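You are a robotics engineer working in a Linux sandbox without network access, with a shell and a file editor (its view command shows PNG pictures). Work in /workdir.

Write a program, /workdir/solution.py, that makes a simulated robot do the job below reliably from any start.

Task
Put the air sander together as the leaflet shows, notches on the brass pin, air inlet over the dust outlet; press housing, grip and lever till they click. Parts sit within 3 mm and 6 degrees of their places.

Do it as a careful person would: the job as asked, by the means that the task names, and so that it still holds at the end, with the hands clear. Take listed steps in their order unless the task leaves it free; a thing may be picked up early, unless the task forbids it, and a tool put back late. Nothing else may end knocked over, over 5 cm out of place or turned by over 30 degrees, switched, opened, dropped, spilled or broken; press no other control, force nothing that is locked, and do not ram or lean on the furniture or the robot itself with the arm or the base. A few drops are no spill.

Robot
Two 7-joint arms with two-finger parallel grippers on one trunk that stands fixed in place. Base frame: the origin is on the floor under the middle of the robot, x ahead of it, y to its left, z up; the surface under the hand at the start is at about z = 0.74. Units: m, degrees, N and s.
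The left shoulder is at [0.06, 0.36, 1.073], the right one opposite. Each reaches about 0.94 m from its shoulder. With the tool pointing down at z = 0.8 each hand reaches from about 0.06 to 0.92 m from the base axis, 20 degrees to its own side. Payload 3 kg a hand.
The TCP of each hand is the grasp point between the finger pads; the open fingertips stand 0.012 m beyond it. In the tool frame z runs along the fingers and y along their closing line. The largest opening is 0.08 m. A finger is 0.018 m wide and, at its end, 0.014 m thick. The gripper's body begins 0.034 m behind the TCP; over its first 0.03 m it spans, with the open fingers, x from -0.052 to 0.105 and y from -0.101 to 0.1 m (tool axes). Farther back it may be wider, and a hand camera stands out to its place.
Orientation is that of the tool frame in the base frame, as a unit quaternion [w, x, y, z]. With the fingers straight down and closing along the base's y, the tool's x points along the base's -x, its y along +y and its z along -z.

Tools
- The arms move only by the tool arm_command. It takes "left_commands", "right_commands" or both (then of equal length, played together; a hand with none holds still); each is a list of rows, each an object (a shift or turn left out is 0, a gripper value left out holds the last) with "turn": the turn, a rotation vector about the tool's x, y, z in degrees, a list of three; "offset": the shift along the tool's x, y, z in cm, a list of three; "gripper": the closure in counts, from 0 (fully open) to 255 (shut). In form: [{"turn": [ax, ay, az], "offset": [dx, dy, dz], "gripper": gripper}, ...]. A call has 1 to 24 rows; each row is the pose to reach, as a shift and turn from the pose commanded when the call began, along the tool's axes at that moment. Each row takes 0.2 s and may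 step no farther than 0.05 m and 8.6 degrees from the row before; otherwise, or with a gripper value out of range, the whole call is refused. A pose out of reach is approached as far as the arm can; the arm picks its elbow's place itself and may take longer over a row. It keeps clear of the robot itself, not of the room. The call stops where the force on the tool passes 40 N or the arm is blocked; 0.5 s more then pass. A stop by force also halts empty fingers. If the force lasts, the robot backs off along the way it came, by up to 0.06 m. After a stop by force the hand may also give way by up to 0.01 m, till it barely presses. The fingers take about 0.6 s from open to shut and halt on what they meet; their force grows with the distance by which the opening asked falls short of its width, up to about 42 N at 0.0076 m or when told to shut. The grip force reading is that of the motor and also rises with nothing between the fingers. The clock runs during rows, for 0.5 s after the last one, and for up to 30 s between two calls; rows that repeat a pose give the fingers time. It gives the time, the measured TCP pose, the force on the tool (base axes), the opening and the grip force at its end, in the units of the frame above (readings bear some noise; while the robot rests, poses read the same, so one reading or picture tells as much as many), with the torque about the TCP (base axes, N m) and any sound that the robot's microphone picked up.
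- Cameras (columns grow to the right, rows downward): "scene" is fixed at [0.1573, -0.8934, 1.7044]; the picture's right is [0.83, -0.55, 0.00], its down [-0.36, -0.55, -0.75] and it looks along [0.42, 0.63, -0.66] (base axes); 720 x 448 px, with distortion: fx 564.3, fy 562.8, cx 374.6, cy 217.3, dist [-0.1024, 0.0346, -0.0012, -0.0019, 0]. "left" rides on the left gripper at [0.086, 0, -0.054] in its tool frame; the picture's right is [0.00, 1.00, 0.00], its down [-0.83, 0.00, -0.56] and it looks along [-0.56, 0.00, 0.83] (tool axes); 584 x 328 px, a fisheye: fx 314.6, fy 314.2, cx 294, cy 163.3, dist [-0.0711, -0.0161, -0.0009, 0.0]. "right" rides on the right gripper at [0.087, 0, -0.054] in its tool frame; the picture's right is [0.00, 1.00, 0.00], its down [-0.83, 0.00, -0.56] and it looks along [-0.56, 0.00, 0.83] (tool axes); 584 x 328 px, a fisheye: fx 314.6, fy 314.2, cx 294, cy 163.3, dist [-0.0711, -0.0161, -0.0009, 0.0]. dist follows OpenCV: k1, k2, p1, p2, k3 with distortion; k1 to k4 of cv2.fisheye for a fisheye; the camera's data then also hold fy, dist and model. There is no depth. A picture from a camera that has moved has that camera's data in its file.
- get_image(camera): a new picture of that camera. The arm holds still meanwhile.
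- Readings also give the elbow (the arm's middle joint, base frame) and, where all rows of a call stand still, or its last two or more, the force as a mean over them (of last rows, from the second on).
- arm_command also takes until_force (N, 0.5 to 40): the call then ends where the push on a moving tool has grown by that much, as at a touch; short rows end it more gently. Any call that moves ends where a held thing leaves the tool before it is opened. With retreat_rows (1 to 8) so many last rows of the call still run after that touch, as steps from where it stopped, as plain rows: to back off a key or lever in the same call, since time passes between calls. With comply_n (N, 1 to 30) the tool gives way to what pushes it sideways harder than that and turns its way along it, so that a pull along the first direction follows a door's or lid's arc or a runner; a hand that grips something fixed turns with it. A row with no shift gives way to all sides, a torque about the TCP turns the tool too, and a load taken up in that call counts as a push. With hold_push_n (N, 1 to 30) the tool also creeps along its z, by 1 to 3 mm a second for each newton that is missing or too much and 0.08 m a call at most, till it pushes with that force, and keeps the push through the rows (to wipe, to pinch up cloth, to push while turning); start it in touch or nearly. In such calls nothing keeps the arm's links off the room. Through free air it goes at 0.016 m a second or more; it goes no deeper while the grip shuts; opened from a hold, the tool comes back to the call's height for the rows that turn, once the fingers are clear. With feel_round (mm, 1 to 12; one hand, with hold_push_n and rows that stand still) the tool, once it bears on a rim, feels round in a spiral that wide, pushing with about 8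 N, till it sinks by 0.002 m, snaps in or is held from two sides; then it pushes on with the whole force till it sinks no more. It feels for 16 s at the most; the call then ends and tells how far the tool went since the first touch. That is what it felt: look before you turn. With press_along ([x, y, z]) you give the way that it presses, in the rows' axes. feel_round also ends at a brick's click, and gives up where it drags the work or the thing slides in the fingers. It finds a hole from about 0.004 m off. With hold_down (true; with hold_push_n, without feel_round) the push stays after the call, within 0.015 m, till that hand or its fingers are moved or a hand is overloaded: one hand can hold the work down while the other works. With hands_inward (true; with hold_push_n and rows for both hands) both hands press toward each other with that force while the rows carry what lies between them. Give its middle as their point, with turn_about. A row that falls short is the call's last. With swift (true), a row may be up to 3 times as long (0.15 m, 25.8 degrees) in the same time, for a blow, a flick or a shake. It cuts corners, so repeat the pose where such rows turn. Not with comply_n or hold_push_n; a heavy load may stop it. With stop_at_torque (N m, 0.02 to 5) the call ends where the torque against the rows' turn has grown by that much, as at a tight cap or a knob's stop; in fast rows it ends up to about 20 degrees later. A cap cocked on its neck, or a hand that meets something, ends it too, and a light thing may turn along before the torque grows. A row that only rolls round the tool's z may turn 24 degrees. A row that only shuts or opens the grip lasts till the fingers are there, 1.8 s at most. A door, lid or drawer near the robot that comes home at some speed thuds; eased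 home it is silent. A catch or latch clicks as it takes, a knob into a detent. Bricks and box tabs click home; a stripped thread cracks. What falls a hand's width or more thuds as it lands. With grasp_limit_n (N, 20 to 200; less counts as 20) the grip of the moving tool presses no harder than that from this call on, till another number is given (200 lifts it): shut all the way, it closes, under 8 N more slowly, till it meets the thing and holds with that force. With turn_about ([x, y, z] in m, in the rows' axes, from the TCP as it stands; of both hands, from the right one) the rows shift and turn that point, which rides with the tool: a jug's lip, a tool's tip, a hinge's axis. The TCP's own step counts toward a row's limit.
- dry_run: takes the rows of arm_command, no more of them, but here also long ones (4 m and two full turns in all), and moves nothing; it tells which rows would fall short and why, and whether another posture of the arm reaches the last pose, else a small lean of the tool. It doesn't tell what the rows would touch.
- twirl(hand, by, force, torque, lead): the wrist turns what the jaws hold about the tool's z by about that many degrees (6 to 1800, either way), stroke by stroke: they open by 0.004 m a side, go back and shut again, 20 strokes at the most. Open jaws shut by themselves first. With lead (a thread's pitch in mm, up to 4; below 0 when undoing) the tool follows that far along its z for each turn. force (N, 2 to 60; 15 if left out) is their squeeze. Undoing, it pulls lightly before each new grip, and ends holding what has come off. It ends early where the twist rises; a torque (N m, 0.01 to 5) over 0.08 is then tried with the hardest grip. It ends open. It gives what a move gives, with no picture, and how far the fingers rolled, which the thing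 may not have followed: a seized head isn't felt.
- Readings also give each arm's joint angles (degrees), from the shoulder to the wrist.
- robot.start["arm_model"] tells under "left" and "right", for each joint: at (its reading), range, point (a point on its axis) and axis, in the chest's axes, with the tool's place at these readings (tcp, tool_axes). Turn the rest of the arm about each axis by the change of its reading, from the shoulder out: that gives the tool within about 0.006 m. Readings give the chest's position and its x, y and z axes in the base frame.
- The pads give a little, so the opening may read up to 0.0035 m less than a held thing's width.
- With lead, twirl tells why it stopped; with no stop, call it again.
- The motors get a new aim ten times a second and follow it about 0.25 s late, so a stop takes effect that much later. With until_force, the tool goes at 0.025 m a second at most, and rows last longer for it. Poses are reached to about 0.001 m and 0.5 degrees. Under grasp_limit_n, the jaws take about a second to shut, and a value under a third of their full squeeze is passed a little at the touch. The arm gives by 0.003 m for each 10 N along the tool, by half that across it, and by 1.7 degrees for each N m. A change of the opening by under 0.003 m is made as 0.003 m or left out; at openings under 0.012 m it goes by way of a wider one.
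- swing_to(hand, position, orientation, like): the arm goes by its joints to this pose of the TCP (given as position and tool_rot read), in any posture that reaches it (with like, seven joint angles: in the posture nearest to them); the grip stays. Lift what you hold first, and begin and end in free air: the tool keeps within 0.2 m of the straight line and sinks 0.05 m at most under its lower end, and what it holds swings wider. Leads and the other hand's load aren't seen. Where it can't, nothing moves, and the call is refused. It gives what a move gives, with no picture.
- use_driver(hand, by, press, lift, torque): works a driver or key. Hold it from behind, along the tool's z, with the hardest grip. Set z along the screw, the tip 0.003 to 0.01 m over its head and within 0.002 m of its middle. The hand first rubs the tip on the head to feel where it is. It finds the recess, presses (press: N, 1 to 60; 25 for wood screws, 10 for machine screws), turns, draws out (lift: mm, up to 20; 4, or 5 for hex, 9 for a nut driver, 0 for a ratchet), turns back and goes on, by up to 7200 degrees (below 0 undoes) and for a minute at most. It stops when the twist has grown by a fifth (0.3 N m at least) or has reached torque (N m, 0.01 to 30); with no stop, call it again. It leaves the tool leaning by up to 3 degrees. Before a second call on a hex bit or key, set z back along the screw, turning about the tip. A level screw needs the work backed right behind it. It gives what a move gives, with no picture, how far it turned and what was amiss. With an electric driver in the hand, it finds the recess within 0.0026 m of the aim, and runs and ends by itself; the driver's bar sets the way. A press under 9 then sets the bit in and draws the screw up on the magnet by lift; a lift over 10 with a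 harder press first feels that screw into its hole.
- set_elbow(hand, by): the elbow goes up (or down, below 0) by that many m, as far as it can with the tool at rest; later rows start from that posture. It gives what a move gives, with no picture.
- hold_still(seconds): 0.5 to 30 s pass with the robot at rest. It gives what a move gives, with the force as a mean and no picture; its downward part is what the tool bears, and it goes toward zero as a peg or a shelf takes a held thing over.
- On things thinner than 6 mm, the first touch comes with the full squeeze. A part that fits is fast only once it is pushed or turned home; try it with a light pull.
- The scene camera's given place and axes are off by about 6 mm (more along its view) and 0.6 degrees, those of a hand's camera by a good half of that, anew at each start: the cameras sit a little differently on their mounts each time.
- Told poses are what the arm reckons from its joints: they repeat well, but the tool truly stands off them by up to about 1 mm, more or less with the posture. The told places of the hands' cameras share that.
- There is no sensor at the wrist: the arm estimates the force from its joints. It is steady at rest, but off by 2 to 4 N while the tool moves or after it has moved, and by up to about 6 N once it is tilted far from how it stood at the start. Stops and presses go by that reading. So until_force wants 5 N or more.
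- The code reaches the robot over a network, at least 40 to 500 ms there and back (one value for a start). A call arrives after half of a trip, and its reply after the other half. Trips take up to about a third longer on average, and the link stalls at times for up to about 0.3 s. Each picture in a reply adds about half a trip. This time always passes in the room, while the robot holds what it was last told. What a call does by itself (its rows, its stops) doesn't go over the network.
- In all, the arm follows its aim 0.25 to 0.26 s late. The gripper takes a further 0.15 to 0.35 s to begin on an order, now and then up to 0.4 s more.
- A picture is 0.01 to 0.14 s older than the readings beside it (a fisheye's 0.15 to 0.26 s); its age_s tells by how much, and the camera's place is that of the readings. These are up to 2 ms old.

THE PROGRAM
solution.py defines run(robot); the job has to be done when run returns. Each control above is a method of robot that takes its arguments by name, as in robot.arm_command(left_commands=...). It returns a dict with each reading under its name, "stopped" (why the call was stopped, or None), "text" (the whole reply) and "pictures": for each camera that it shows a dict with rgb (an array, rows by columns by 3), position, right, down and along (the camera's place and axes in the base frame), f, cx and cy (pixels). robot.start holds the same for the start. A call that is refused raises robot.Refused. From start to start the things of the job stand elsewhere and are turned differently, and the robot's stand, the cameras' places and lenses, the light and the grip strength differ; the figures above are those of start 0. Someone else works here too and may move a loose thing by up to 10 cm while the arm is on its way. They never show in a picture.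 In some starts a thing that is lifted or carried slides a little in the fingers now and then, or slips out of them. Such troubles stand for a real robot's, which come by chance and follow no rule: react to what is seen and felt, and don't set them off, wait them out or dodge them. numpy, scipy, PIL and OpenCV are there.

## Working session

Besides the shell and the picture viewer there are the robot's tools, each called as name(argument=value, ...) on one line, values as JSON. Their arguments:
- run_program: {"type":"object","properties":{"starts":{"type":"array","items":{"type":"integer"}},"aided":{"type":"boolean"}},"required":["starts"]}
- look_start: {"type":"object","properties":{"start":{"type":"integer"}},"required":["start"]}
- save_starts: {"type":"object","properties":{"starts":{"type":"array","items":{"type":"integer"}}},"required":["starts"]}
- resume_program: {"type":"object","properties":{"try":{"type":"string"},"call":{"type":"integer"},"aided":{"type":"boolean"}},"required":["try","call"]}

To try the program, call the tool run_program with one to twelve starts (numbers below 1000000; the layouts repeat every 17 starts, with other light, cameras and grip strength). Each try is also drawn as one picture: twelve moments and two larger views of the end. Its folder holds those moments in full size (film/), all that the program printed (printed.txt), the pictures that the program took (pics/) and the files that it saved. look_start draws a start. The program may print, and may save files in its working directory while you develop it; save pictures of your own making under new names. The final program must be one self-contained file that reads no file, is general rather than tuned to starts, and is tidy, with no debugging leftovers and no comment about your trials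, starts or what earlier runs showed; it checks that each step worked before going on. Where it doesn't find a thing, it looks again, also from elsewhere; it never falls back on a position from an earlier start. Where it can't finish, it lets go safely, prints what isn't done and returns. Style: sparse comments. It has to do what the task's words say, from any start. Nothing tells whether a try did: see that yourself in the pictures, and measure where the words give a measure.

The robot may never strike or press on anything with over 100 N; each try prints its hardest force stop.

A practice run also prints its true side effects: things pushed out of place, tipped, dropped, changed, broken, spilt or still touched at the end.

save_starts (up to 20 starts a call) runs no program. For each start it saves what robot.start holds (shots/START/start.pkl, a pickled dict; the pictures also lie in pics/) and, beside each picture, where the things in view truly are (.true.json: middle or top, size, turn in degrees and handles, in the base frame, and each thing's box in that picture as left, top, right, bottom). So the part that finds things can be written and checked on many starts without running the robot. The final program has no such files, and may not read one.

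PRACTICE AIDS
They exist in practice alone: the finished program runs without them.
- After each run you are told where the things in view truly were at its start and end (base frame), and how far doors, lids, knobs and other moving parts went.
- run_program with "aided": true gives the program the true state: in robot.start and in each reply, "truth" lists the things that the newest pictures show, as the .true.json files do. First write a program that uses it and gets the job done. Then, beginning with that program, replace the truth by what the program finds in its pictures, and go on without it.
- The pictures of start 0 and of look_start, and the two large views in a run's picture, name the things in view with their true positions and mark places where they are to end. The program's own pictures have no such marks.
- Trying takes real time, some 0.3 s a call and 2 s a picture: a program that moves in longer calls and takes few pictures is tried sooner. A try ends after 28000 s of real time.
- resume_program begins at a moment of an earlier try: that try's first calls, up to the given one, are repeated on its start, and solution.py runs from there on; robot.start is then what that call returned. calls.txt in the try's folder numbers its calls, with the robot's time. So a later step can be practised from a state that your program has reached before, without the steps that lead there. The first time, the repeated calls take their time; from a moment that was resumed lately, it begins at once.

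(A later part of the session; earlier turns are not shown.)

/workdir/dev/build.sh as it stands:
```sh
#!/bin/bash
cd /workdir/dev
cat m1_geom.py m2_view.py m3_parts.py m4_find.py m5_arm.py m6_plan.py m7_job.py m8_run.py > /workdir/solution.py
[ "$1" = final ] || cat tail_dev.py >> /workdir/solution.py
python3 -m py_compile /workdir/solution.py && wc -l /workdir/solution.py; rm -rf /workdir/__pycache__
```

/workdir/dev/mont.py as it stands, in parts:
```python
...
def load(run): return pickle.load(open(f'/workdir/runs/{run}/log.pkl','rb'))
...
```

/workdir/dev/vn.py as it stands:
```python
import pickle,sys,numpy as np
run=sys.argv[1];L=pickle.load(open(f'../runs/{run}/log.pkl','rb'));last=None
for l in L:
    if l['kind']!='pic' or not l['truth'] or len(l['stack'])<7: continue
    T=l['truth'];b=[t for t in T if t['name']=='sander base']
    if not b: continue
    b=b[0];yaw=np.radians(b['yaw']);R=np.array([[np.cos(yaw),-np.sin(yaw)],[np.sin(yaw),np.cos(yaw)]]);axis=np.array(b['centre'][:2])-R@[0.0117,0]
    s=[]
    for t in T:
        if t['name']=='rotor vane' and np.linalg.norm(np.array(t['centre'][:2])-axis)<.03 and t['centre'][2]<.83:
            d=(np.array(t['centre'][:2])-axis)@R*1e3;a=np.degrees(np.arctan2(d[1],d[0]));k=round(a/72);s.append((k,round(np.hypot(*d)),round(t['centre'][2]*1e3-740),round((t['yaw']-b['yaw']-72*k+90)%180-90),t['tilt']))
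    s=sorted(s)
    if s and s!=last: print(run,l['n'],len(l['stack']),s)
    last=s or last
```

run_program(starts=[81,17,110,111,112,113,114,115,117,118,119,120], aided=true)

```text
start 81: the program ran to its end; ended at 858 s after 528 calls; force stops 0; side effects: none; picture: runs/034_start81/film.png
truly, at the start (base frame, m): sander base middle [0.581, -0.029, 0.788], turned -176.0 degrees; end plate middle [0.429, 0.094, 0.745], turned -142.0 degrees; end plate middle [0.411, -0.002, 0.745], turned 150.0 degrees; motor cylinder middle [0.628, 0.264, 0.753], turned -72.0 degrees; slotted rotor middle [0.595, -0.225, 0.753], turned 45.0 degrees; rotor vane middle [0.706, -0.143, 0.759], turned -99.0 degrees; rotor vane middle [0.699, -0.182, 0.759], turned -99.0 degrees; rotor vane middle [0.693, -0.222, 0.759], turned -99.0 degrees; rotor vane middle [0.687, -0.261, 0.759], turned -99.0 degrees; rotor vane middle [0.68, -0.301, 0.759], turned -99.0 degrees; ball bearing middle [0.416, 0.16, 0.744], turned -133.0 degrees; sander housing middle [0.419, -0.294, 0.774], turned 114.0 degrees; palm grip middle [0.468, 0.287, 0.749], turned 103.0 degrees; throttle lever middle [0.38, -0.161, 0.746], turned 97.0 degrees; vane stand middle [0.693, -0.222, 0.747], turned -99.0 degrees; lever rest middle [0.6, -0.335, 0.747], turned -90.0 degrees
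truly, at the end (base frame, m): sander base middle [0.582, -0.029, 0.788], turned -176.0 degrees; sander housing middle [0.565, -0.031, 0.814], turned -176.0 degrees; palm grip middle [0.593, -0.029, 0.842], turned 108.0 degrees; throttle lever middle [0.572, -0.03, 0.852], turned -176.0 degrees; lever rest middle [0.6, -0.335, 0.747], turned -90.0 degrees
the bearing is not where it was
the sander is assembled
calls 528 clock 858.4

start 17: the program ran to its end; ended at 937 s after 568 calls; force stops 0; side effects: none; picture: runs/034_start17/film.png
truly, at the start (base frame, m): sander base middle [0.656, -0.051, 0.788], turned -99.0 degrees; end plate middle [0.563, 0.099, 0.745], turned -100.0 degrees; end plate middle [0.541, 0.342, 0.745], turned 62.0 degrees; motor cylinder middle [0.654, 0.23, 0.753], turned -79.0 degrees; slotted rotor middle [0.746, 0.102, 0.753], turned -36.0 degrees; rotor vane middle [0.789, -0.114, 0.759], turned -89.0 degrees; rotor vane middle [0.79, -0.154, 0.759], turned -89.0 degrees; rotor vane middle [0.791, -0.194, 0.759], turned -89.0 degrees; rotor vane middle [0.792, -0.234, 0.759], turned -89.0 degrees; rotor vane middle [0.792, -0.274, 0.759], turned -89.0 degrees; ball bearing middle [0.737, 0.24, 0.744], turned 42.0 degrees; sander housing middle [0.502, -0.186, 0.774], turned 83.0 degrees; palm grip middle [0.802, 0.321, 0.749], turned 60.0 degrees; throttle lever middle [0.832, -0.37, 0.746], turned 162.0 degrees; lever rest middle [0.7, -0.285, 0.747], turned -90.0 degrees; vane stand middle [0.791, -0.194, 0.747], turned -89.0 degrees
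truly, at the end (base frame, m): sander base middle [0.657, -0.052, 0.788], turned -99.0 degrees; sander housing middle [0.654, -0.068, 0.814], turned -99.0 degrees; palm grip middle [0.658, -0.04, 0.842], turned 51.0 degrees; throttle lever middle [0.655, -0.062, 0.852], turned -99.0 degrees
the sander is assembled
calls 568 clock 937.1

start 110: the program ran to its end; ended at 1050 s after 577 calls; force stops 1, the hardest at 40 N; side effects: none; picture: runs/034_start110/film.png
truly, at the start (base frame, m): sander base middle [0.63, 0.027, 0.788], turned -73.0 degrees; end plate middle [0.37, 0.348, 0.745], turned 38.0 degrees; end plate middle [0.441, 0.155, 0.745], turned -171.0 degrees; motor cylinder middle [0.496, 0.071, 0.753], turned 149.0 degrees; slotted rotor middle [0.581, -0.178, 0.753], turned -72.0 degrees; rotor vane middle [0.682, -0.108, 0.759], turned -90.0 degrees; rotor vane middle [0.682, -0.148, 0.759], turned -90.0 degrees; rotor vane middle [0.682, -0.188, 0.759], turned -90.0 degrees; rotor vane middle [0.683, -0.228, 0.759], turned -90.0 degrees; rotor vane middle [0.683, -0.268, 0.759], turned -90.0 degrees; ball bearing middle [0.584, 0.423, 0.744], turned 67.0 degrees; sander housing middle [0.412, 0.022, 0.774], turned 88.0 degrees; palm grip middle [0.571, 0.303, 0.749], turned -135.0 degrees; throttle lever middle [0.727, -0.386, 0.746], turned 20.0 degrees; lever rest middle [0.6, -0.285, 0.747], turned -90.0 degrees; vane stand middle [0.682, -0.188, 0.747], turned -90.0 degrees
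truly, at the end (base frame, m): sander base middle [0.631, 0.028, 0.788], turned -73.0 degrees; sander housing middle [0.636, 0.011, 0.814], turned -73.0 degrees; palm grip middle [0.628, 0.039, 0.842], turned -163.0 degrees; throttle lever middle [0.634, 0.018, 0.852], turned -73.0 degrees; lever rest middle [0.6, -0.285, 0.747], turned -90.0 degrees
the plate has slipped out of the fingers
the sander is assembled
calls 577 clock 1049.5

start 111: the program ran to its end; ended at 926 s after 537 calls; force stops 0; side effects: none; picture: runs/034_start111/film.png
truly, at the start (base frame, m): sander base middle [0.531, -0.077, 0.788], turned -85.0 degrees; end plate middle [0.503, 0.183, 0.745], turned 126.0 degrees; end plate middle [0.411, 0.241, 0.745], turned 82.0 degrees; motor cylinder middle [0.691, -0.044, 0.753], turned -9.0 degrees; slotted rotor middle [0.67, 0.117, 0.753], turned 26.0 degrees; rotor vane middle [0.688, -0.188, 0.759], turned -88.0 degrees; rotor vane middle [0.69, -0.228, 0.759], turned -88.0 degrees; rotor vane middle [0.691, -0.268, 0.759], turned -88.0 degrees; rotor vane middle [0.693, -0.308, 0.759], turned -88.0 degrees; rotor vane middle [0.694, -0.348, 0.759], turned -88.0 degrees; ball bearing middle [0.576, 0.246, 0.744], turned -126.0 degrees; sander housing middle [0.572, -0.234, 0.774], turned 130.0 degrees; palm grip middle [0.583, 0.08, 0.749], turned 148.0 degrees; throttle lever middle [0.777, -0.311, 0.746], turned -13.0 degrees; lever rest middle [0.6, -0.335, 0.747], turned -90.0 degrees; vane stand middle [0.691, -0.268, 0.747], turned -88.0 degrees
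truly, at the end (base frame, m): sander base middle [0.532, -0.076, 0.788], turned -85.0 degrees; end plate middle [0.531, -0.065, 0.821], turned -85.0 degrees; end plate middle [0.531, -0.065, 0.785], turned -85.0 degrees; motor cylinder middle [0.531, -0.065, 0.803], turned -85.0 degrees; ball bearing middle [0.531, -0.065, 0.831], turned -166.0 degrees; sander housing middle [0.533, -0.093, 0.814], turned -85.0 degrees; palm grip middle [0.531, -0.065, 0.842], turned 152.0 degrees; throttle lever middle [0.532, -0.087, 0.852], turned -84.0 degrees; lever rest middle [0.6, -0.335, 0.747], turned -90.0 degrees
the plate is not where it was
the sander is assembled
calls 537 clock 926.3

start 112: the program ran to its end; ended at 1176 s after 653 calls; force stops 0; side effects: none; picture: runs/034_start112/film.png
truly, at the start (base frame, m): sander base middle [0.474, 0.075, 0.788], turned -162.0 degrees; end plate middle [0.522, 0.235, 0.745], turned 128.0 degrees; end plate middle [0.634, 0.304, 0.745], turned 8.0 degrees; motor cylinder middle [0.72, 0.318, 0.753], turned -93.0 degrees; slotted rotor middle [0.395, 0.372, 0.753], turned 9.0 degrees; rotor vane middle [0.679, -0.028, 0.759], turned -85.0 degrees; rotor vane middle [0.683, -0.068, 0.759], turned -85.0 degrees; rotor vane middle [0.687, -0.108, 0.759], turned -85.0 degrees; rotor vane middle [0.69, -0.148, 0.759], turned -85.0 degrees; rotor vane middle [0.694, -0.188, 0.759], turned -85.0 degrees; ball bearing middle [0.675, 0.401, 0.744], turned -149.0 degrees; sander housing middle [0.682, 0.1, 0.774], turned -100.0 degrees; palm grip middle [0.549, 0.425, 0.749], turned 107.0 degrees; throttle lever middle [0.669, -0.279, 0.746], turned 80.0 degrees; vane stand middle [0.687,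 -0.108, 0.747], turned -85.0 degrees; lever rest middle [0.6, -0.235, 0.747], turned -90.0 degrees
truly, at the end (base frame, m): sander base middle [0.475, 0.075, 0.788], turned -162.0 degrees; sander housing middle [0.459, 0.069, 0.814], turned -162.0 degrees; palm grip middle [0.486, 0.078, 0.842], turned 32.0 degrees; throttle lever middle [0.465, 0.072, 0.852], turned -162.0 degrees
the cylinder has slipped out of the fingers
the cylinder has slipped out of the fingers
the vane has slipped out of the fingers
the plate has slid in the fingers
the sander is assembled
calls 653 clock 1176.1

start 113: the program ran to its end; ended at 941 s after 584 calls; force stops 0; side effects: none; picture: runs/034_start113/film.png
truly, at the start (base frame, m): sander base middle [0.552, 0.019, 0.788], turned 27.0 degrees; end plate middle [0.818, 0.286, 0.745], turned 91.0 degrees; end plate middle [0.46, 0.153, 0.745], turned 172.0 degrees; motor cylinder middle [0.688, 0.259, 0.753], turned 97.0 degrees; slotted rotor middle [0.642, 0.156, 0.753], turned 120.0 degrees; rotor vane middle [0.774, -0.01, 0.759], turned -73.0 degrees; rotor vane middle [0.786, -0.048, 0.759], turned -73.0 degrees; rotor vane middle [0.797, -0.086, 0.759], turned -73.0 degrees; rotor vane middle [0.809, -0.125, 0.759], turned -73.0 degrees; rotor vane middle [0.821, -0.163, 0.759], turned -73.0 degrees; ball bearing middle [0.704, 0.166, 0.744], turned 154.0 degrees; sander housing middle [0.479, -0.123, 0.774], turned -172.0 degrees; palm grip middle [0.587, 0.407, 0.749], turned 143.0 degrees; throttle lever middle [0.871, -0.332, 0.746], turned 38.0 degrees; lever rest middle [0.7, -0.285, 0.747], turned -90.0 degrees; vane stand middle [0.797, -0.086, 0.747], turned -73.0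 degrees
truly, at the end (base frame, m): sander base middle [0.476, 0.024, 0.788], turned 27.0 degrees; sander housing middle [0.491, 0.032, 0.814], turned 28.0 degrees; palm grip middle [0.466, 0.018, 0.842], turned 79.0 degrees; throttle lever middle [0.485, 0.029, 0.852], turned 27.0 degrees
the base is not where it was
the sander is assembled
calls 584 clock 941.3

start 114: the program ran to its end; ended at 883 s after 529 calls; force stops 0; side effects: none; picture: runs/034_start114/film.png
truly, at the start (base frame, m): sander base middle [0.607, -0.075, 0.788], turned 178.0 degrees; end plate middle [0.496, 0.106, 0.745], turned -156.0 degrees; end plate middle [0.744, 0.016, 0.745], turned 126.0 degrees; motor cylinder middle [0.71, 0.144, 0.753], turned 126.0 degrees; slotted rotor middle [0.789, 0.25, 0.753], turned -115.0 degrees; rotor vane middle [0.762, -0.063, 0.759], turned -92.0 degrees; rotor vane middle [0.761, -0.103, 0.759], turned -92.0 degrees; rotor vane middle [0.759, -0.143, 0.759], turned -92.0 degrees; rotor vane middle [0.758, -0.183, 0.759], turned -92.0 degrees; rotor vane middle [0.756, -0.223, 0.759], turned -92.0 degrees; ball bearing middle [0.58, 0.056, 0.744], turned 143.0 degrees; sander housing middle [0.658, -0.222, 0.774], turned -1.0 degrees; palm grip middle [0.479, 0.279, 0.749], turned 131.0 degrees; throttle lever middle [0.442, -0.257, 0.746], turned 8.0 degrees; lever rest middle [0.7, -0.335, 0.747], turned -90.0 degrees; vane stand middle [0.759, -0.143, 0.747], turned -92.0 degrees
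truly, at the end (base frame, m): sander base middle [0.608, -0.075, 0.788], turned 178.0 degrees; sander housing middle [0.591, -0.074, 0.814], turned 178.0 degrees; palm grip middle [0.62, -0.075, 0.842], turned 129.0 degrees; throttle lever middle [0.598, -0.074, 0.852], turned 178.0 degrees
the sander is assembled
calls 529 clock 882.8

start 115: the program ran to its end; ended at 867 s after 524 calls; force stops 0; side effects: none; picture: runs/034_start115/film.png
truly, at the start (base frame, m): sander base middle [0.581, -0.029, 0.788], turned -176.0 degrees; end plate middle [0.429, 0.094, 0.745], turned -142.0 degrees; end plate middle [0.411, -0.002, 0.745], turned 150.0 degrees; motor cylinder middle [0.628, 0.264, 0.753], turned -72.0 degrees; slotted rotor middle [0.595, -0.225, 0.753], turned 45.0 degrees; rotor vane middle [0.706, -0.143, 0.759], turned -99.0 degrees; rotor vane middle [0.699, -0.182, 0.759], turned -99.0 degrees; rotor vane middle [0.693, -0.222, 0.759], turned -99.0 degrees; rotor vane middle [0.687, -0.261, 0.759], turned -99.0 degrees; rotor vane middle [0.68, -0.301, 0.759], turned -99.0 degrees; ball bearing middle [0.416, 0.16, 0.744], turned -133.0 degrees; sander housing middle [0.419, -0.294, 0.774], turned 114.0 degrees; palm grip middle [0.468, 0.287, 0.749], turned 103.0 degrees; throttle lever middle [0.38, -0.161, 0.746], turned 97.0 degrees; lever rest middle [0.6, -0.335, 0.747], turned -90.0 degrees; vane stand middle [0.693, -0.222, 0.747], turned -99.0 degrees
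truly, at the end (base frame, m): sander base middle [0.581, -0.029, 0.788], turned -176.0 degrees; sander housing middle [0.565, -0.03, 0.814], turned -176.0 degrees; palm grip middle [0.593, -0.028, 0.842], turned 107.0 degrees; throttle lever middle [0.571, -0.03, 0.852], turned -177.0 degrees; lever rest middle [0.6, -0.335, 0.747], turned -90.0 degrees
the sander is assembled
calls 524 clock 867.4

start 117: the program ran to its end; ended at 1048 s after 622 calls; force stops 0; side effects: none; picture: runs/034_start117/film.png
truly, at the start (base frame, m): sander base middle [0.698, 0.005, 0.788], turned -93.0 degrees; end plate middle [0.548, -0.017, 0.745], turned -145.0 degrees; end plate middle [0.723, 0.219, 0.745], turned 156.0 degrees; motor cylinder middle [0.617, 0.261, 0.753], turned -70.0 degrees; slotted rotor middle [0.56, 0.055, 0.753], turned 88.0 degrees; rotor vane middle [0.827, -0.112, 0.759], turned -85.0 degrees; rotor vane middle [0.83, -0.152, 0.759], turned -85.0 degrees; rotor vane middle [0.833, -0.192, 0.759], turned -85.0 degrees; rotor vane middle [0.837, -0.231, 0.759], turned -85.0 degrees; rotor vane middle [0.84, -0.271, 0.759], turned -85.0 degrees; ball bearing middle [0.835, 0.07, 0.744], turned -122.0 degrees; sander housing middle [0.609, -0.173, 0.774], turned 114.0 degrees; palm grip middle [0.739, 0.336, 0.749], turned 12.0 degrees; throttle lever middle [0.631, -0.33, 0.746], turned -12.0 degrees; lever rest middle [0.75, -0.285, 0.747], turned -90.0 degrees; vane stand middle [0.833, -0.192, 0.747], turned -85.0 degrees
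truly, at the end (base frame, m): sander base middle [0.698, 0.005, 0.788], turned -92.0 degrees; sander housing middle [0.698, -0.012, 0.814], turned -92.0 degrees; palm grip middle [0.699, 0.017, 0.842], turned 12.0 degrees; throttle lever middle [0.698, -0.005, 0.852], turned -92.0 degrees
the vane has slipped out of the fingers
the sander is assembled
calls 622 clock 1048.1

start 118: the program ran to its end; ended at 997 s after 590 calls; force stops 0; side effects: none; picture: runs/034_start118/film.png
truly, at the start (base frame, m): sander base middle [0.612, -0.091, 0.788], turned -91.0 degrees; end plate middle [0.78, 0.055, 0.745], turned 110.0 degrees; end plate middle [0.659, 0.202, 0.745], turned -84.0 degrees; motor cylinder middle [0.494, -0.099, 0.753], turned 56.0 degrees; slotted rotor middle [0.728, -0.05, 0.753], turned -104.0 degrees; rotor vane middle [0.751, -0.188, 0.759], turned -87.0 degrees; rotor vane middle [0.753, -0.228, 0.759], turned -87.0 degrees; rotor vane middle [0.755, -0.268, 0.759], turned -87.0 degrees; rotor vane middle [0.758, -0.308, 0.759], turned -87.0 degrees; rotor vane middle [0.76, -0.348, 0.759], turned -87.0 degrees; ball bearing middle [0.761, 0.227, 0.744], turned 128.0 degrees; sander housing middle [0.491, -0.252, 0.774], turned 155.0 degrees; palm grip middle [0.688, 0.068, 0.749], turned -132.0 degrees; throttle lever middle [0.788, -0.09, 0.746], turned -78.0 degrees; lever rest middle [0.65, -0.335, 0.747], turned -90.0 degrees; vane stand middle [0.755, -0.268, 0.747], turned -87.0 degrees
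truly, at the end (base frame, m): sander base middle [0.613, -0.091, 0.788], turned -91.0 degrees; end plate middle [0.613, -0.08, 0.821], turned -90.0 degrees; end plate middle [0.613, -0.08, 0.785], turned -91.0 degrees; motor cylinder middle [0.613, -0.079, 0.803], turned -91.0 degrees; ball bearing middle [0.613, -0.08, 0.83], turned 82.0 degrees; sander housing middle [0.612, -0.108, 0.814], turned -91.0 degrees; palm grip middle [0.613, -0.08, 0.842], turned -133.0 degrees; throttle lever middle [0.612, -0.102, 0.852], turned -91.0 degrees
the lever has slipped out of the fingers
the sander is assembled
calls 590 clock 997.2

start 119: the program ran to its end; ended at 1064 s after 565 calls; force stops 0; side effects: none; picture: runs/034_start119/film.png
truly, at the start (base frame, m): sander base middle [0.656, -0.051, 0.788], turned -99.0 degrees; end plate middle [0.563, 0.099, 0.745], turned -100.0 degrees; end plate middle [0.541, 0.342, 0.745], turned 62.0 degrees; motor cylinder middle [0.654, 0.23, 0.753], turned -79.0 degrees; slotted rotor middle [0.746, 0.102, 0.753], turned -36.0 degrees; rotor vane middle [0.789, -0.114, 0.759], turned -89.0 degrees; rotor vane middle [0.79, -0.154, 0.759], turned -89.0 degrees; rotor vane middle [0.791, -0.194, 0.759], turned -89.0 degrees; rotor vane middle [0.792, -0.234, 0.759], turned -89.0 degrees; rotor vane middle [0.792, -0.274, 0.759], turned -89.0 degrees; ball bearing middle [0.737, 0.24, 0.744], turned 42.0 degrees; sander housing middle [0.502, -0.186, 0.774], turned 83.0 degrees; palm grip middle [0.802, 0.321, 0.749], turned 60.0 degrees; throttle lever middle [0.832, -0.37, 0.746], turned 162.0 degrees; lever rest middle [0.7, -0.285, 0.747], turned -90.0 degrees; vane stand middle [0.791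, -0.194, 0.747], turned -89.0 degrees
truly, at the end (base frame, m): sander base middle [0.656, -0.052, 0.788], turned -99.0 degrees; sander housing middle [0.654, -0.068, 0.814], turned -99.0 degrees; palm grip middle [0.658, -0.04, 0.842], turned 51.0 degrees; throttle lever middle [0.655, -0.062, 0.852], turned -98.0 degrees
the sander is assembled
calls 565 clock 1063.9

start 120: the program ran to its end; ended at 1012 s after 540 calls; force stops 0; side effects: none; picture: runs/034_start120/film.png
truly, at the start (base frame, m): sander base middle [0.404, 0.088, 0.788], turned 85.0 degrees; end plate middle [0.752, 0.329, 0.745], turned 152.0 degrees; end plate middle [0.583, 0.157, 0.745], turned -105.0 degrees; motor cylinder middle [0.482, 0.284, 0.753], turned 42.0 degrees; slotted rotor middle [0.726, 0.23, 0.753], turned -118.0 degrees; rotor vane middle [0.671, -0.011, 0.759], turned -85.0 degrees; rotor vane middle [0.674, -0.05, 0.759], turned -85.0 degrees; rotor vane middle [0.677, -0.09, 0.759], turned -85.0 degrees; rotor vane middle [0.681, -0.13, 0.759], turned -85.0 degrees; rotor vane middle [0.684, -0.17, 0.759], turned -85.0 degrees; ball bearing middle [0.408, 0.255, 0.744], turned -19.0 degrees; sander housing middle [0.424, -0.199, 0.774], turned -107.0 degrees; palm grip middle [0.61, 0.336, 0.749], turned 19.0 degrees; throttle lever middle [0.652, -0.332, 0.746], turned 0.0 degrees; lever rest middle [0.6, -0.235, 0.747], turned -90.0 degrees; vane stand middle [0.677, -0.09, 0.747], turned -85.0 degrees
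truly, at the end (base frame, m): sander base middle [0.405, 0.087, 0.788], turned 85.0 degrees; sander housing middle [0.407, 0.104, 0.814], turned 85.0 degrees; palm grip middle [0.404, 0.076, 0.842], turned -30.0 degrees; throttle lever middle [0.406, 0.098, 0.852], turned 84.0 degrees
the sander is assembled
calls 540 clock 1012.3
```

```bash
cd /workdir/dev; for r in ../runs/034_*; do python3 fin.py $(basename $r); done
```

```text
034_start110 12 bea1/0 pla1/0 pla1/1 cyl1/1 gri1/0 van0/0 van0/0 van1/0 van1/0 van1/1 hou0/0 rot0/0
034_start111 12 bea1/0 pla0/0 pla0/0 cyl0/0 gri1/0 van1/0 van1/0 van0/0 van1/1 van1/0 hou1/0 rot1/1
034_start112 12 bea1/0 pla0/0 pla0/0 cyl0/0 gri0/0 van1/-1 van2/-1 van0/-1 van1/-1 van1/0 hou0/0 rot0/-1
034_start113 12 bea1/0 pla1/0 pla1/1 cyl1/-3 gri1/0 van2/2 van1/0 van0/0 van1/1 van1/1 hou0/1 rot1/0
034_start114 12 bea1/0 pla1/0 pla1/2 cyl1/-1 gri1/0 van1/0 van1/0 van1/0 van1/1 van1/0 hou0/0 rot1/0
034_start115 12 bea1/0 pla1/-1 pla0/2 cyl1/0 gri0/0 van0/1 van1/1 van1/0 van1/1 van1/1 hou0/0 rot0/0
034_start117 12 bea1/0 pla1/1 pla1/0 cyl1/0 gri1/0 van1/0 van1/0 van0/1 van1/0 van1/1 hou0/1 rot1/1
034_start118 12 bea1/0 pla1/0 pla1/1 cyl0/0 gri1/0 van1/0 van2/0 van1/0 van1/0 van1/0 hou1/0 rot1/0
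034_start119 12 bea1/0 pla0/0 pla1/0 cyl1/0 gri0/0 van0/1 van1/1 van0/0 van1/2 van1/2 hou1/0 rot0/2
034_start120 12 bea1/0 pla1/-1 pla1/-1 cyl1/-3 gri1/0 van1/-1 van1/-2 van1/-2 van1/-2 van1/-2 hou0/0 rot1/-2
034_start17 12 bea1/0 pla0/1 pla1/0 cyl0/0 gri0/0 van0/0 van1/0 van0/0 van0/0 van1/-2 hou1/0 rot0/0
034_start81 12 bea1/0 pla1/-1 pla1/0 cyl1/0 gri0/0 van0/2 van1/1 van1/2 van1/3 van1/1 hou1/0 rot0/2
```

```bash
cd /workdir/dev; sed -i "s/len(l\['stack'\])<7/len(l['stack'])<3/" vn.py; for r in ../runs/034_*; do python3 vn.py $(basename $r) | tail -1; done; grep -n "  !" ../runs/034_start110/trace.txt | grep -v "changed by as much" | cut -c1-200
```

```text
034_start110 487 11 [(-1, 13, 63, 0, 0), (0, 13, 63, 0, 0), (1, 13, 63, 0, 0), (2, 14, 63, 1, 0)]
034_start111 380 8 [(-2, 14, 63, 0, 0), (-1, 13, 63, 0, 0), (2, 13, 63, 0, 0)]
034_start112 617 12 [(2, 11, 63, 0, 0)]
034_start113 536 12 [(-2, 14, 63, 2, 0), (-1, 14, 63, 0, 0), (0, 13, 63, 0, 0), (1, 13, 63, 1, 0), (2, 13, 63, 1, 0)]
034_start114 440 10 [(-2, 12, 63, 0, 0), (-1, 13, 63, 0, 0), (0, 14, 63, 0, 0), (1, 13, 63, 1, 0), (2, 13, 63, 0, 0)]
034_start115 440 10 [(-2, 12, 63, 1, 0), (-1, 13, 63, 1, 0), (0, 14, 63, 0, 0), (1, 13, 63, 1, 0), (2, 12, 63, 1, 0)]
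034_start117 549 11 [(-2, 13, 63, 0, 0), (-1, 13, 63, 0, 0), (0, 13, 63, 1, 0), (1, 12, 63, 0, 0), (2, 13, 63, 1, 0)]
034_start118 573 12 [(-2, 12, 63, 0, 0), (-1, 14, 63, 0, 0), (0, 14, 63, 0, 0), (1, 13, 63, 0, 0), (2, 12, 63, 0, 0)]
034_start119 501 12 [(-2, 13, 63, 1, 0), (-1, 12, 63, 1, 0), (0, 13, 63, 0, 0), (1, 13, 63, 2, 0), (2, 12, 63, 2, 0)]
034_start120 466 11 [(-2, 11, 63, -1, 0), (-1, 13, 63, -2, 0), (0, 14, 63, -2, 0), (1, 13, 63, -2, 0), (2, 12, 63, -2, 0)]
034_start17 466 11 [(-2, 13, 63, 0, 0), (-1, 13, 63, 0, 0), (0, 13, 63, 0, 0), (1, 12, 63, 0, 0), (2, 12, 63, -2, 0)]
034_start81 518 12 [(-2, 12, 63, 2, 0), (-1, 13, 63, 1, 0), (0, 13, 63, 2, 0), (1, 13, 63, 3, 0), (2, 13, 63, 1, 0)]
32:  97      ! stopped in row 2 (left hand): the force on the tool passed its limit at 40 N (the readings are from after the stop); the commanded pose is now the measured one
36: 100       ! stopped in row 4 (left hand): the held thing left the tool; the commanded pose is now the measured one
401: 571       !  heard: snap
```

```bash
cd /workdir/dev; sed -n 20,75p ../runs/034_start110/trace.txt | cut -c1-190
```

```text
  80      fit bare_base_edges view80 d [0.81 0.91 0.84 | 0.0 0.3 0.2] 0.96
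  80  = prepare  -> True
  80  > advance lower end plate
  80   > find plate
  80    > inspect plate[369.90 347.32 740.00 | 37.7 0.0 0.0]
  89        settle plate -> ([369.76 348.04 740.00 | 38.7 0.0 0.0] 0.99)
  89        notch view89 -> ([369.76 348.04 740.00 | 38.7 0.0 0.0] 0.54)
  89    = inspect  -> True
  89   = find  -> plate[369.76 348.04 740.00 | 38.7 0.0 0.0]
  89   > pick plate[369.76 348.04 740.00 | 38.7 0.0 0.0] left Grip([0.00 0.00 15.50 | -10.0 0.0 0.0] w47/68 c0.4 0)
  93       settle plate -> ([369.76 347.81 740.00 | 37.5 0.0 0.0] 0.98)
  96    = lower 2.50 7 [   0    0 1000] -> 0.27
  97      ! stopped in row 2 (left hand): the force on the tool passed its limit at 40 N (the readings are from after the stop); the commanded pose is now the measured one
  98      fit plate_edges view98 d [0.21 0.01 0.00 | -0.1 0.0 0.0] 1.00
  99   > insert left lower end plate 0
  99    > aim_point left lower end plate 0
 100       ! stopped in row 4 (left hand): the held thing left the tool; the commanded pose is now the measured one
 100    X aim_point Dropped('the plate has slipped out of the fingers')
 100   X insert Dropped('the plate has slipped out of the fingers')
 100  X advance Dropped('the plate has slipped out of the fingers')
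 100  > advance lower end plate
 100   > find plate
 100    > search plate
 105    > inspect plate[356.02 341.26 740.00 | 38.8 0.0 0.0]
 109        settle plate -> ([356.13 341.83 740.00 | 39.0 0.0 0.0] 1.00)
 109        notch view109 -> ([356.13 341.83 740.00 | 39.0 0.0 0.0] 0.45)
 109    = inspect  -> True
 109   = find  -> plate[356.13 341.83 740.00 | 39.0 0.0 0.0]
 109   > pick plate[356.13 341.83 740.00 | 39.0 0.0 0.0] left Grip([0.00 0.00 15.50 | -10.0 0.0 0.0] w47/68 c0.4 0)
 113       settle plate -> ([356.68 341.86 740.00 | 38.4 0.0 0.0] 0.99)
 120    = lower 2.50 7 [   0    0 1000] -> 0.27
 122      fit plate_edges view122 d [0.40 0.02 0.00 | -0.0 0.0 -0.0] 0.87
 123   > insert left lower end plate 0
 123    > aim_point left lower end plate 0
 130       fit <lambda> view130 d [0.22 -0.02 -0.12 | -0.1 -0.0 -0.0] 0.76
 130       fit base_edges view130 d [0.04 -0.33 0.00 | 0.2 0.0 0.0] 1.00
 130    = aim_point  -> [626.54 38.47 780.00 | -72.9 0.0 0.0]
 134    = lower 1.50 13 -> 0.69
 136  = advance  -> False
 136  > advance lower end plate
 136   > examine lower end plate
 137      fit base_edges view137 d [-0.14 -0.14 0.00 | -0.1 0.0 0.0] 0.94
 137      fit fitted_edges view137 d [0.15 -0.38 -0.37 | -0.0 0.0 0.1] 1.00
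 137   = examine  -> [626.05 39.31 780.63 | -72.9 0.0 0.1]
 137  = advance  -> True
 137  > advance rotor
 137   > find rotor
 137    > inspect rotor[581.31 -177.68 740.00 | -0.4 0.0 0.0]
 142        settle rotor -> ([580.91 -178.07 740.00 | -0.2 0.0 0.0] 1.00)
 142    = inspect  -> True
 142   = find  -> rotor[580.91 -178.07 740.00 | -0.2 0.0 0.0]
 142   > pick rotor[580.91 -178.07 740.00 | -0.2 0.0 0.0] left Grip([0.00 0.00 24.00 | -80.0 0.0 0.0] w33/54 c0.7 72)
 146       settle rotor -> ([581.04 -177.72 740.00 | -0.2 0.0 0.0] 0.99)
 149    = lower 2.50 7 [   0    0 1000] -> 0.07
 151      fit rotor_edges view151 d [0.00 0.16 0.00 | -0.1 0.0 0.0] 0.86
 152   > insert left rotor 72
```

View /workdir/runs/034_start110/film.png

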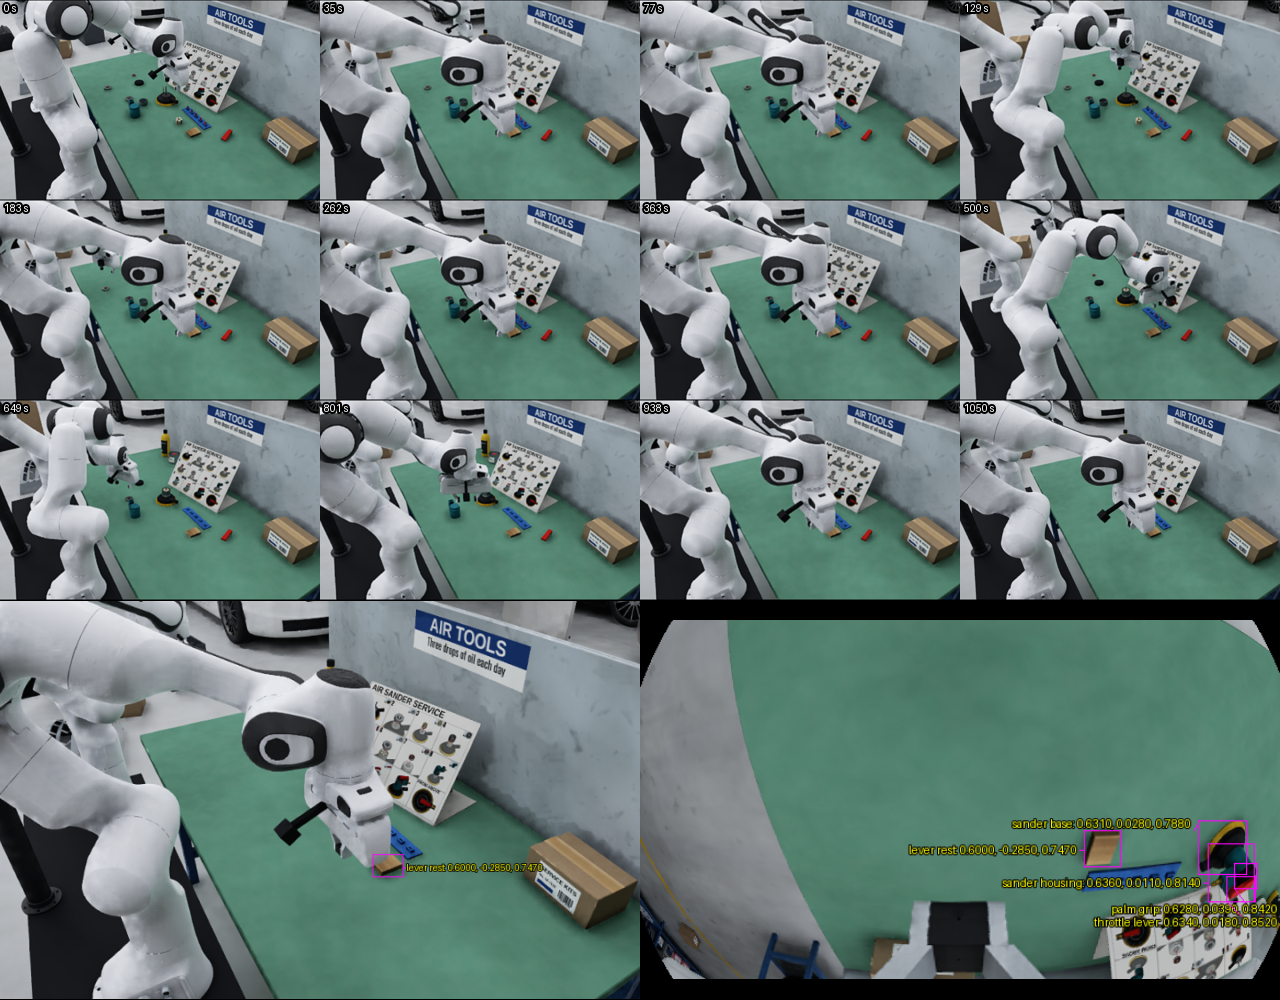

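```bash
cd /workdir/dev; python3 - <<'E'
import pickle,numpy as np
L=pickle.load(open('../runs/034_start110/log.pkl','rb'))
for l in L:
    if 93<=l['n']<=100 or 119<=l['n']<=123:
        if l['kind']=='pic':
            print(l['n'],'pic dz',l['dz'],[(t['centre'],t['tilt']) for t in l['truth'] if t['name']=='end plate'])
        else:
            r=l['reply'];print(l['n'],l['kind'],r['left_position'],r['left_force'],r['left_ft_torque'],r['left_opening'],r['left_finger_force'],r['stopped'] and r['stopped'][:70])
E
grep -h "passed its limit" ../runs/0[23]*/trace.txt | cut -c1-100 | wc -l
for f in ../runs/0{26,27,29,32,34}_*/trace.txt; do grep -H -B2 "passed its limit" $f | cut -c1-150; done
```

```text
93 pic dz -0.00016645861607422763 [([0.37, 0.348, 0.745], 0), ([0.441, 0.155, 0.745], 0)]
94 arm_command [0.3699, 0.3479, 0.7814] [1.1, -0.1, 1.4] [0.08, 0.33, 0.06] 0.0678 0.1 None
95 arm_command [0.3695, 0.3479, 0.7751] [1.7, 1.7, 2.0] [-0.04, 0.22, 0.04] 0.0678 0.1 None
96 arm_command [0.3695, 0.3479, 0.7556] [-0.1, 0.8, 1.9] [-0.09, 0.07, 0.1] 0.0678 0.1 None
97 arm_command [0.3695, 0.3479, 0.7557] [2.4, 0.2, 4.1] [-0.12, 0.23, -0.08] 0.0467 30.3 stopped in row 2 (left hand): the force on the tool passed its limit a
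98 pic dz -0.00016645861607422763 [([0.37, 0.348, 0.745], 0), ([0.441, 0.155, 0.745], 0)]
99 arm_command [0.3694, 0.3477, 0.7955] [0.1, 0.2, 0.5] [-0.01, 0.06, -0.07] 0.0467 30.7 None
100 arm_command [0.3696, 0.3476, 0.8355] [0.6, 1.6, 0.7] [-0.18, 0.17, -0.01] 0.0365 0.1 stopped in row 4 (left hand): the held thing left the tool; the comman
119 arm_command [0.3567, 0.3418, 0.7746] [1.7, 2.2, 1.5] [-0.18, 0.22, 0.13] 0.0675 0.0 None
120 arm_command [0.3574, 0.3421, 0.7556] [0.9, 0.3, 2.2] [-0.06, 0.29, 0.03] 0.0675 0.1 None
121 arm_command [0.3574, 0.3421, 0.7556] [1.0, 0.0, 2.4] [0.1, 0.28, 0.02] 0.0467 31.2 None
122 pic dz -0.00016645861607422763 [([0.357, 0.342, 0.745], 0), ([0.441, 0.155, 0.745], 0)]
123 arm_command [0.3569, 0.3421, 0.7957] [0.7, 0.0, -0.5] [0.0, 0.22, -0.28] 0.0467 31.0 None
6
../runs/026_start74/trace.txt- 520    = lower 1.50 6 -> 8.54
../runs/026_start74/trace.txt- 521    = lower 1.00 30 -> 14.54
../runs/026_start74/trace.txt: 522      ! stopped in row 3 (left hand): the force on the tool passed its limit at 40 N (the readings are from after th
../runs/032_start104/trace.txt- 548       ! stopped in row 18 (right hand): the force on the tool changed by as much as was asked; the commanded pose 
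../runs/032_start104/trace.txt- 548    = lower 1.50 6 -> 6.35
../runs/032_start104/trace.txt: 549       ! stopped in row 9 (right hand): the force on the tool passed its limit at 40 N (the readings are from after
../runs/034_start110/trace.txt-  93       settle plate -> ([369.76 347.81 740.00 | 37.5 0.0 0.0] 0.98)
../runs/034_start110/trace.txt-  96    = lower 2.50 7 [   0    0 1000] -> 0.27
../runs/034_start110/trace.txt:  97      ! stopped in row 2 (left hand): the force on the tool passed its limit at 40 N (the readings are from after t
```

```bash
cd /workdir/dev; ./build.sh final; cat m1_geom.py; grep -n "#" ../solution.py | cut -c1-170; grep -n -i "truth\|open(\|pickle\|debug\|chaos\|test\b\|TODO" ../solution.py; awk 'length>135' ../solution.py | wc -l; python3 -m pyflakes ../solution.py 2>&1 | head
```

```text
2290 /workdir/solution.py
"""Assembles the air sander in the leaflet's order, guided by the two hand cameras."""
import heapq
import itertools
import math
import re
from collections import namedtuple
from contextlib import suppress
from functools import lru_cache, partial

import cv2
import numpy as np
from scipy import ndimage
from scipy.spatial import ConvexHull
from scipy.spatial.transform import Rotation

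MM = 0.001
HANDS = ('left', 'right')
UP = np.array([0.0, 0.0, 1.0])


class Trouble(Exception):
    """A step did not work as planned."""


class Missing(Trouble):
    """A part is nowhere to be seen."""


class FellShort(Trouble):
    """An arm did not get all the way to its aim."""


class Dropped(Trouble):
    def __init__(self, kind, place):
        super().__init__(f'the {kind} has slipped out of the fingers')
        self.place = place


# A picture that cannot be evaluated is a reason to try again, like any other trouble.
SETBACKS = (Trouble, ArithmeticError, ValueError, IndexError, cv2.error)


# ---------------------------------------------------------------- poses (4 x 4 matrices)

def wrap(angle, period=360.0):
    return (angle + period / 2) % period - period / 2


def frame(rotation, position=(0, 0, 0)):
    pose = np.eye(4)
    pose[:3, :3] = rotation
    pose[:3, 3] = position
    return pose


def shift(x=0.0, y=0.0, z=0.0):
    return frame(np.eye(3), (x, y, z))


def turn(yaw=0.0, pitch=0.0, roll=0.0):
    return frame(Rotation.from_euler('ZYX', [yaw, pitch, roll], degrees=True).as_matrix())


def nudge(six):
    return frame(Rotation.from_rotvec(six[3:6]).as_matrix(), six[:3])


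def inverse(pose):
    return frame(pose[:3, :3].T, -pose[:3, :3].T @ pose[:3, 3])


def carry(pose, points):
    return np.asarray(points) @ pose[:3, :3].T + pose[:3, 3]


def place_of(pose):
    return pose[:3, 3].copy()


def heading(pose):
    return math.degrees(math.atan2(pose[1, 0] - pose[0, 1], pose[0, 0] + pose[1, 1]))


def lean(pose):
    return math.degrees(math.acos(np.clip(pose[2, 2], -1, 1)))


def angle_between(a, b):
    return math.degrees(Rotation.from_matrix(a[:3, :3].T @ b[:3, :3]).magnitude())


def apart(a, b):
    return float(np.linalg.norm(a[:2, 3] - b[:2, 3]))


def unit(vectors):
    return vectors / (np.linalg.norm(vectors, axis=-1, keepdims=True) + 1e-12)


# A hand's frame is its tool frame flipped by DOWN: z points up the fingers, x away from the camera.
DOWN = frame(np.diag([-1.0, 1.0, -1.0]))


def ring(radius, z, count=48, x=0.0):
    """A level circle given in mm, as points in m."""
    a = np.arange(count) * 2 * np.pi / count
    return np.stack([x + radius * np.cos(a), radius * np.sin(a), np.full(count, z)], 1) * MM


def lathe(*profile):
    return np.vstack([ring(radius, z) for radius, z in profile])


def block(xs, ys, zs):
    return np.array([[x, y, z] for x in xs for y in ys for z in zs]) * MM


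def pipe(radius, start, end, count=24):
    start, end = np.array(start, float), np.array(end, float)
    axis = unit(end - start)
    u = unit(np.cross([0, 1, 0], axis))
    a = np.arange(count)[:, None] * 2 * np.pi / count
    rim = radius * (np.cos(a) * u + np.sin(a) * np.cross(axis, u))
    return np.vstack([start + rim, end + rim]) * MM


def skin(solid, step=5 * MM):
    """Points spread over the surface of a convex solid."""
    planes = ConvexHull(solid).equations
    axes = [np.linspace(low, high, 2 + int((high - low) / step)) for low, high in zip(solid.min(0), solid.max(0))]
    grid = np.stack(np.meshgrid(*axes), -1).reshape(-1, 3)
    heights = grid @ planes[:, :3].T + planes[:, 3]
    surface = grid - heights.max(1)[:, None] * planes[heights.argmax(1), :3]
    return np.vstack([solid[::1 + len(solid) // 60], surface[np.abs(heights.max(1)) < 0.45 * step]])


def by_cost(options, *costs):
    """Yields (option, sum of its costs), the least first; a later cost is worked out only once it matters."""
    options = list(options)
    queue = [(0.0, 0, index) for index in range(len(options))]
    while queue:
        total, stage, index = heapq.heappop(queue)
        if stage == len(costs):
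            yield options[index], total
        elif (total := total + costs[stage](options[index])) < math.inf:
            heapq.heappush(queue, (total, stage + 1, index))


def cheapest(options, *costs):
    return next(by_cost(options, *costs), (None, math.inf))
39:# A picture that cannot be evaluated is a reason to try again, like any other trouble.
43:# ---------------------------------------------------------------- poses (4 x 4 matrices)
100:# A hand's frame is its tool frame flipped by DOWN: z points up the fingers, x away from the camera.
153:# ---------------------------------------------------------------- pictures
255:# ---------------------------------------------------------------- model edges
256:# An edge sample is a row: point, tangent, outward direction, and a cue. The cue weighs
257:# red, green and blue so that it drops from the inside of the edge to the outside;
258:# its last entry is 1 where only the hue counts.
333:# ---------------------------------------------------------------- fitting a model to pictures
363:    # The edge itself lies where the two sides' colours mix fastest.
448:# ---------------------------------------------------------------- the parts
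449:# Sizes are in mm. A part's frame has its origin on its axis at its underside; x points
450:# away from the notch, along the dust outlet or air inlet, and to the lever's plug end.
489:# Only the faces of these parts have a colour of their own; their sides mirror the mat.
622:# ---------------------------------------------------------------- finding things on the bench
632:# Colour, inner and outer radius, height, and the least share of that ring that shows the colour.
929:    # The leaflet leans back from its white lower edge; other tall things count as upright.
963:# ---------------------------------------------------------------- the arms
1005:        # The last joint sits beside the one before it; where the wrist is nearly straight, on its outer side.
1164:# ---------------------------------------------------------------- choosing grips
1168:# The hand as boxes that are open upward (mm): back, front, half width and bottom. A finger's width counts from its pad.
1173:# Height of the TCP on the part, and the opening that is read while it is held (mm).
1180:# A part's seat in the base's frame, and how far above it (mm) the part first engages, is let go,
1181:# and may still stand once it is on. The vanes with the most room to slide outward go in last.
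1201:# pick: the hand in the frame of the lying part; held: the part in the hand's frame; width and opening:
1202:# the fingers' gap on the part and on the way to it (mm); twirl: the part's turn on its seat;
1203:# play: how much wider the gap may stay where the part's lie in the fingers is left to chance.
1253:        # The fingers sit outward of the vane's middle to clear the shaft. A leaning hand tips the vane upright in it.
1268:        # The fingers have to pass beside the pin and the lever's socket.
1287:            # Closing fingers turn a lying vane into line with them.
1357:                # On a curved side the pads have to reach well past the middle.
1424:# ---------------------------------------------------------------- the bench and the hands on it
1836:# ---------------------------------------------------------------- the job
1955:        # For a vane that lies flat the fingertips go down till they touch.
1970:        # The palm grip is soft, so it gets only a light squeeze, and time to spring back.
2065:        # A lever that points at the camera hides what is below it.
2236:        # With the cameras calibrated, the same views give better places.
363:    # The edge itself lies where the two sides' colours mix fastest.
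0
python3.13: No module named pyflakes
```

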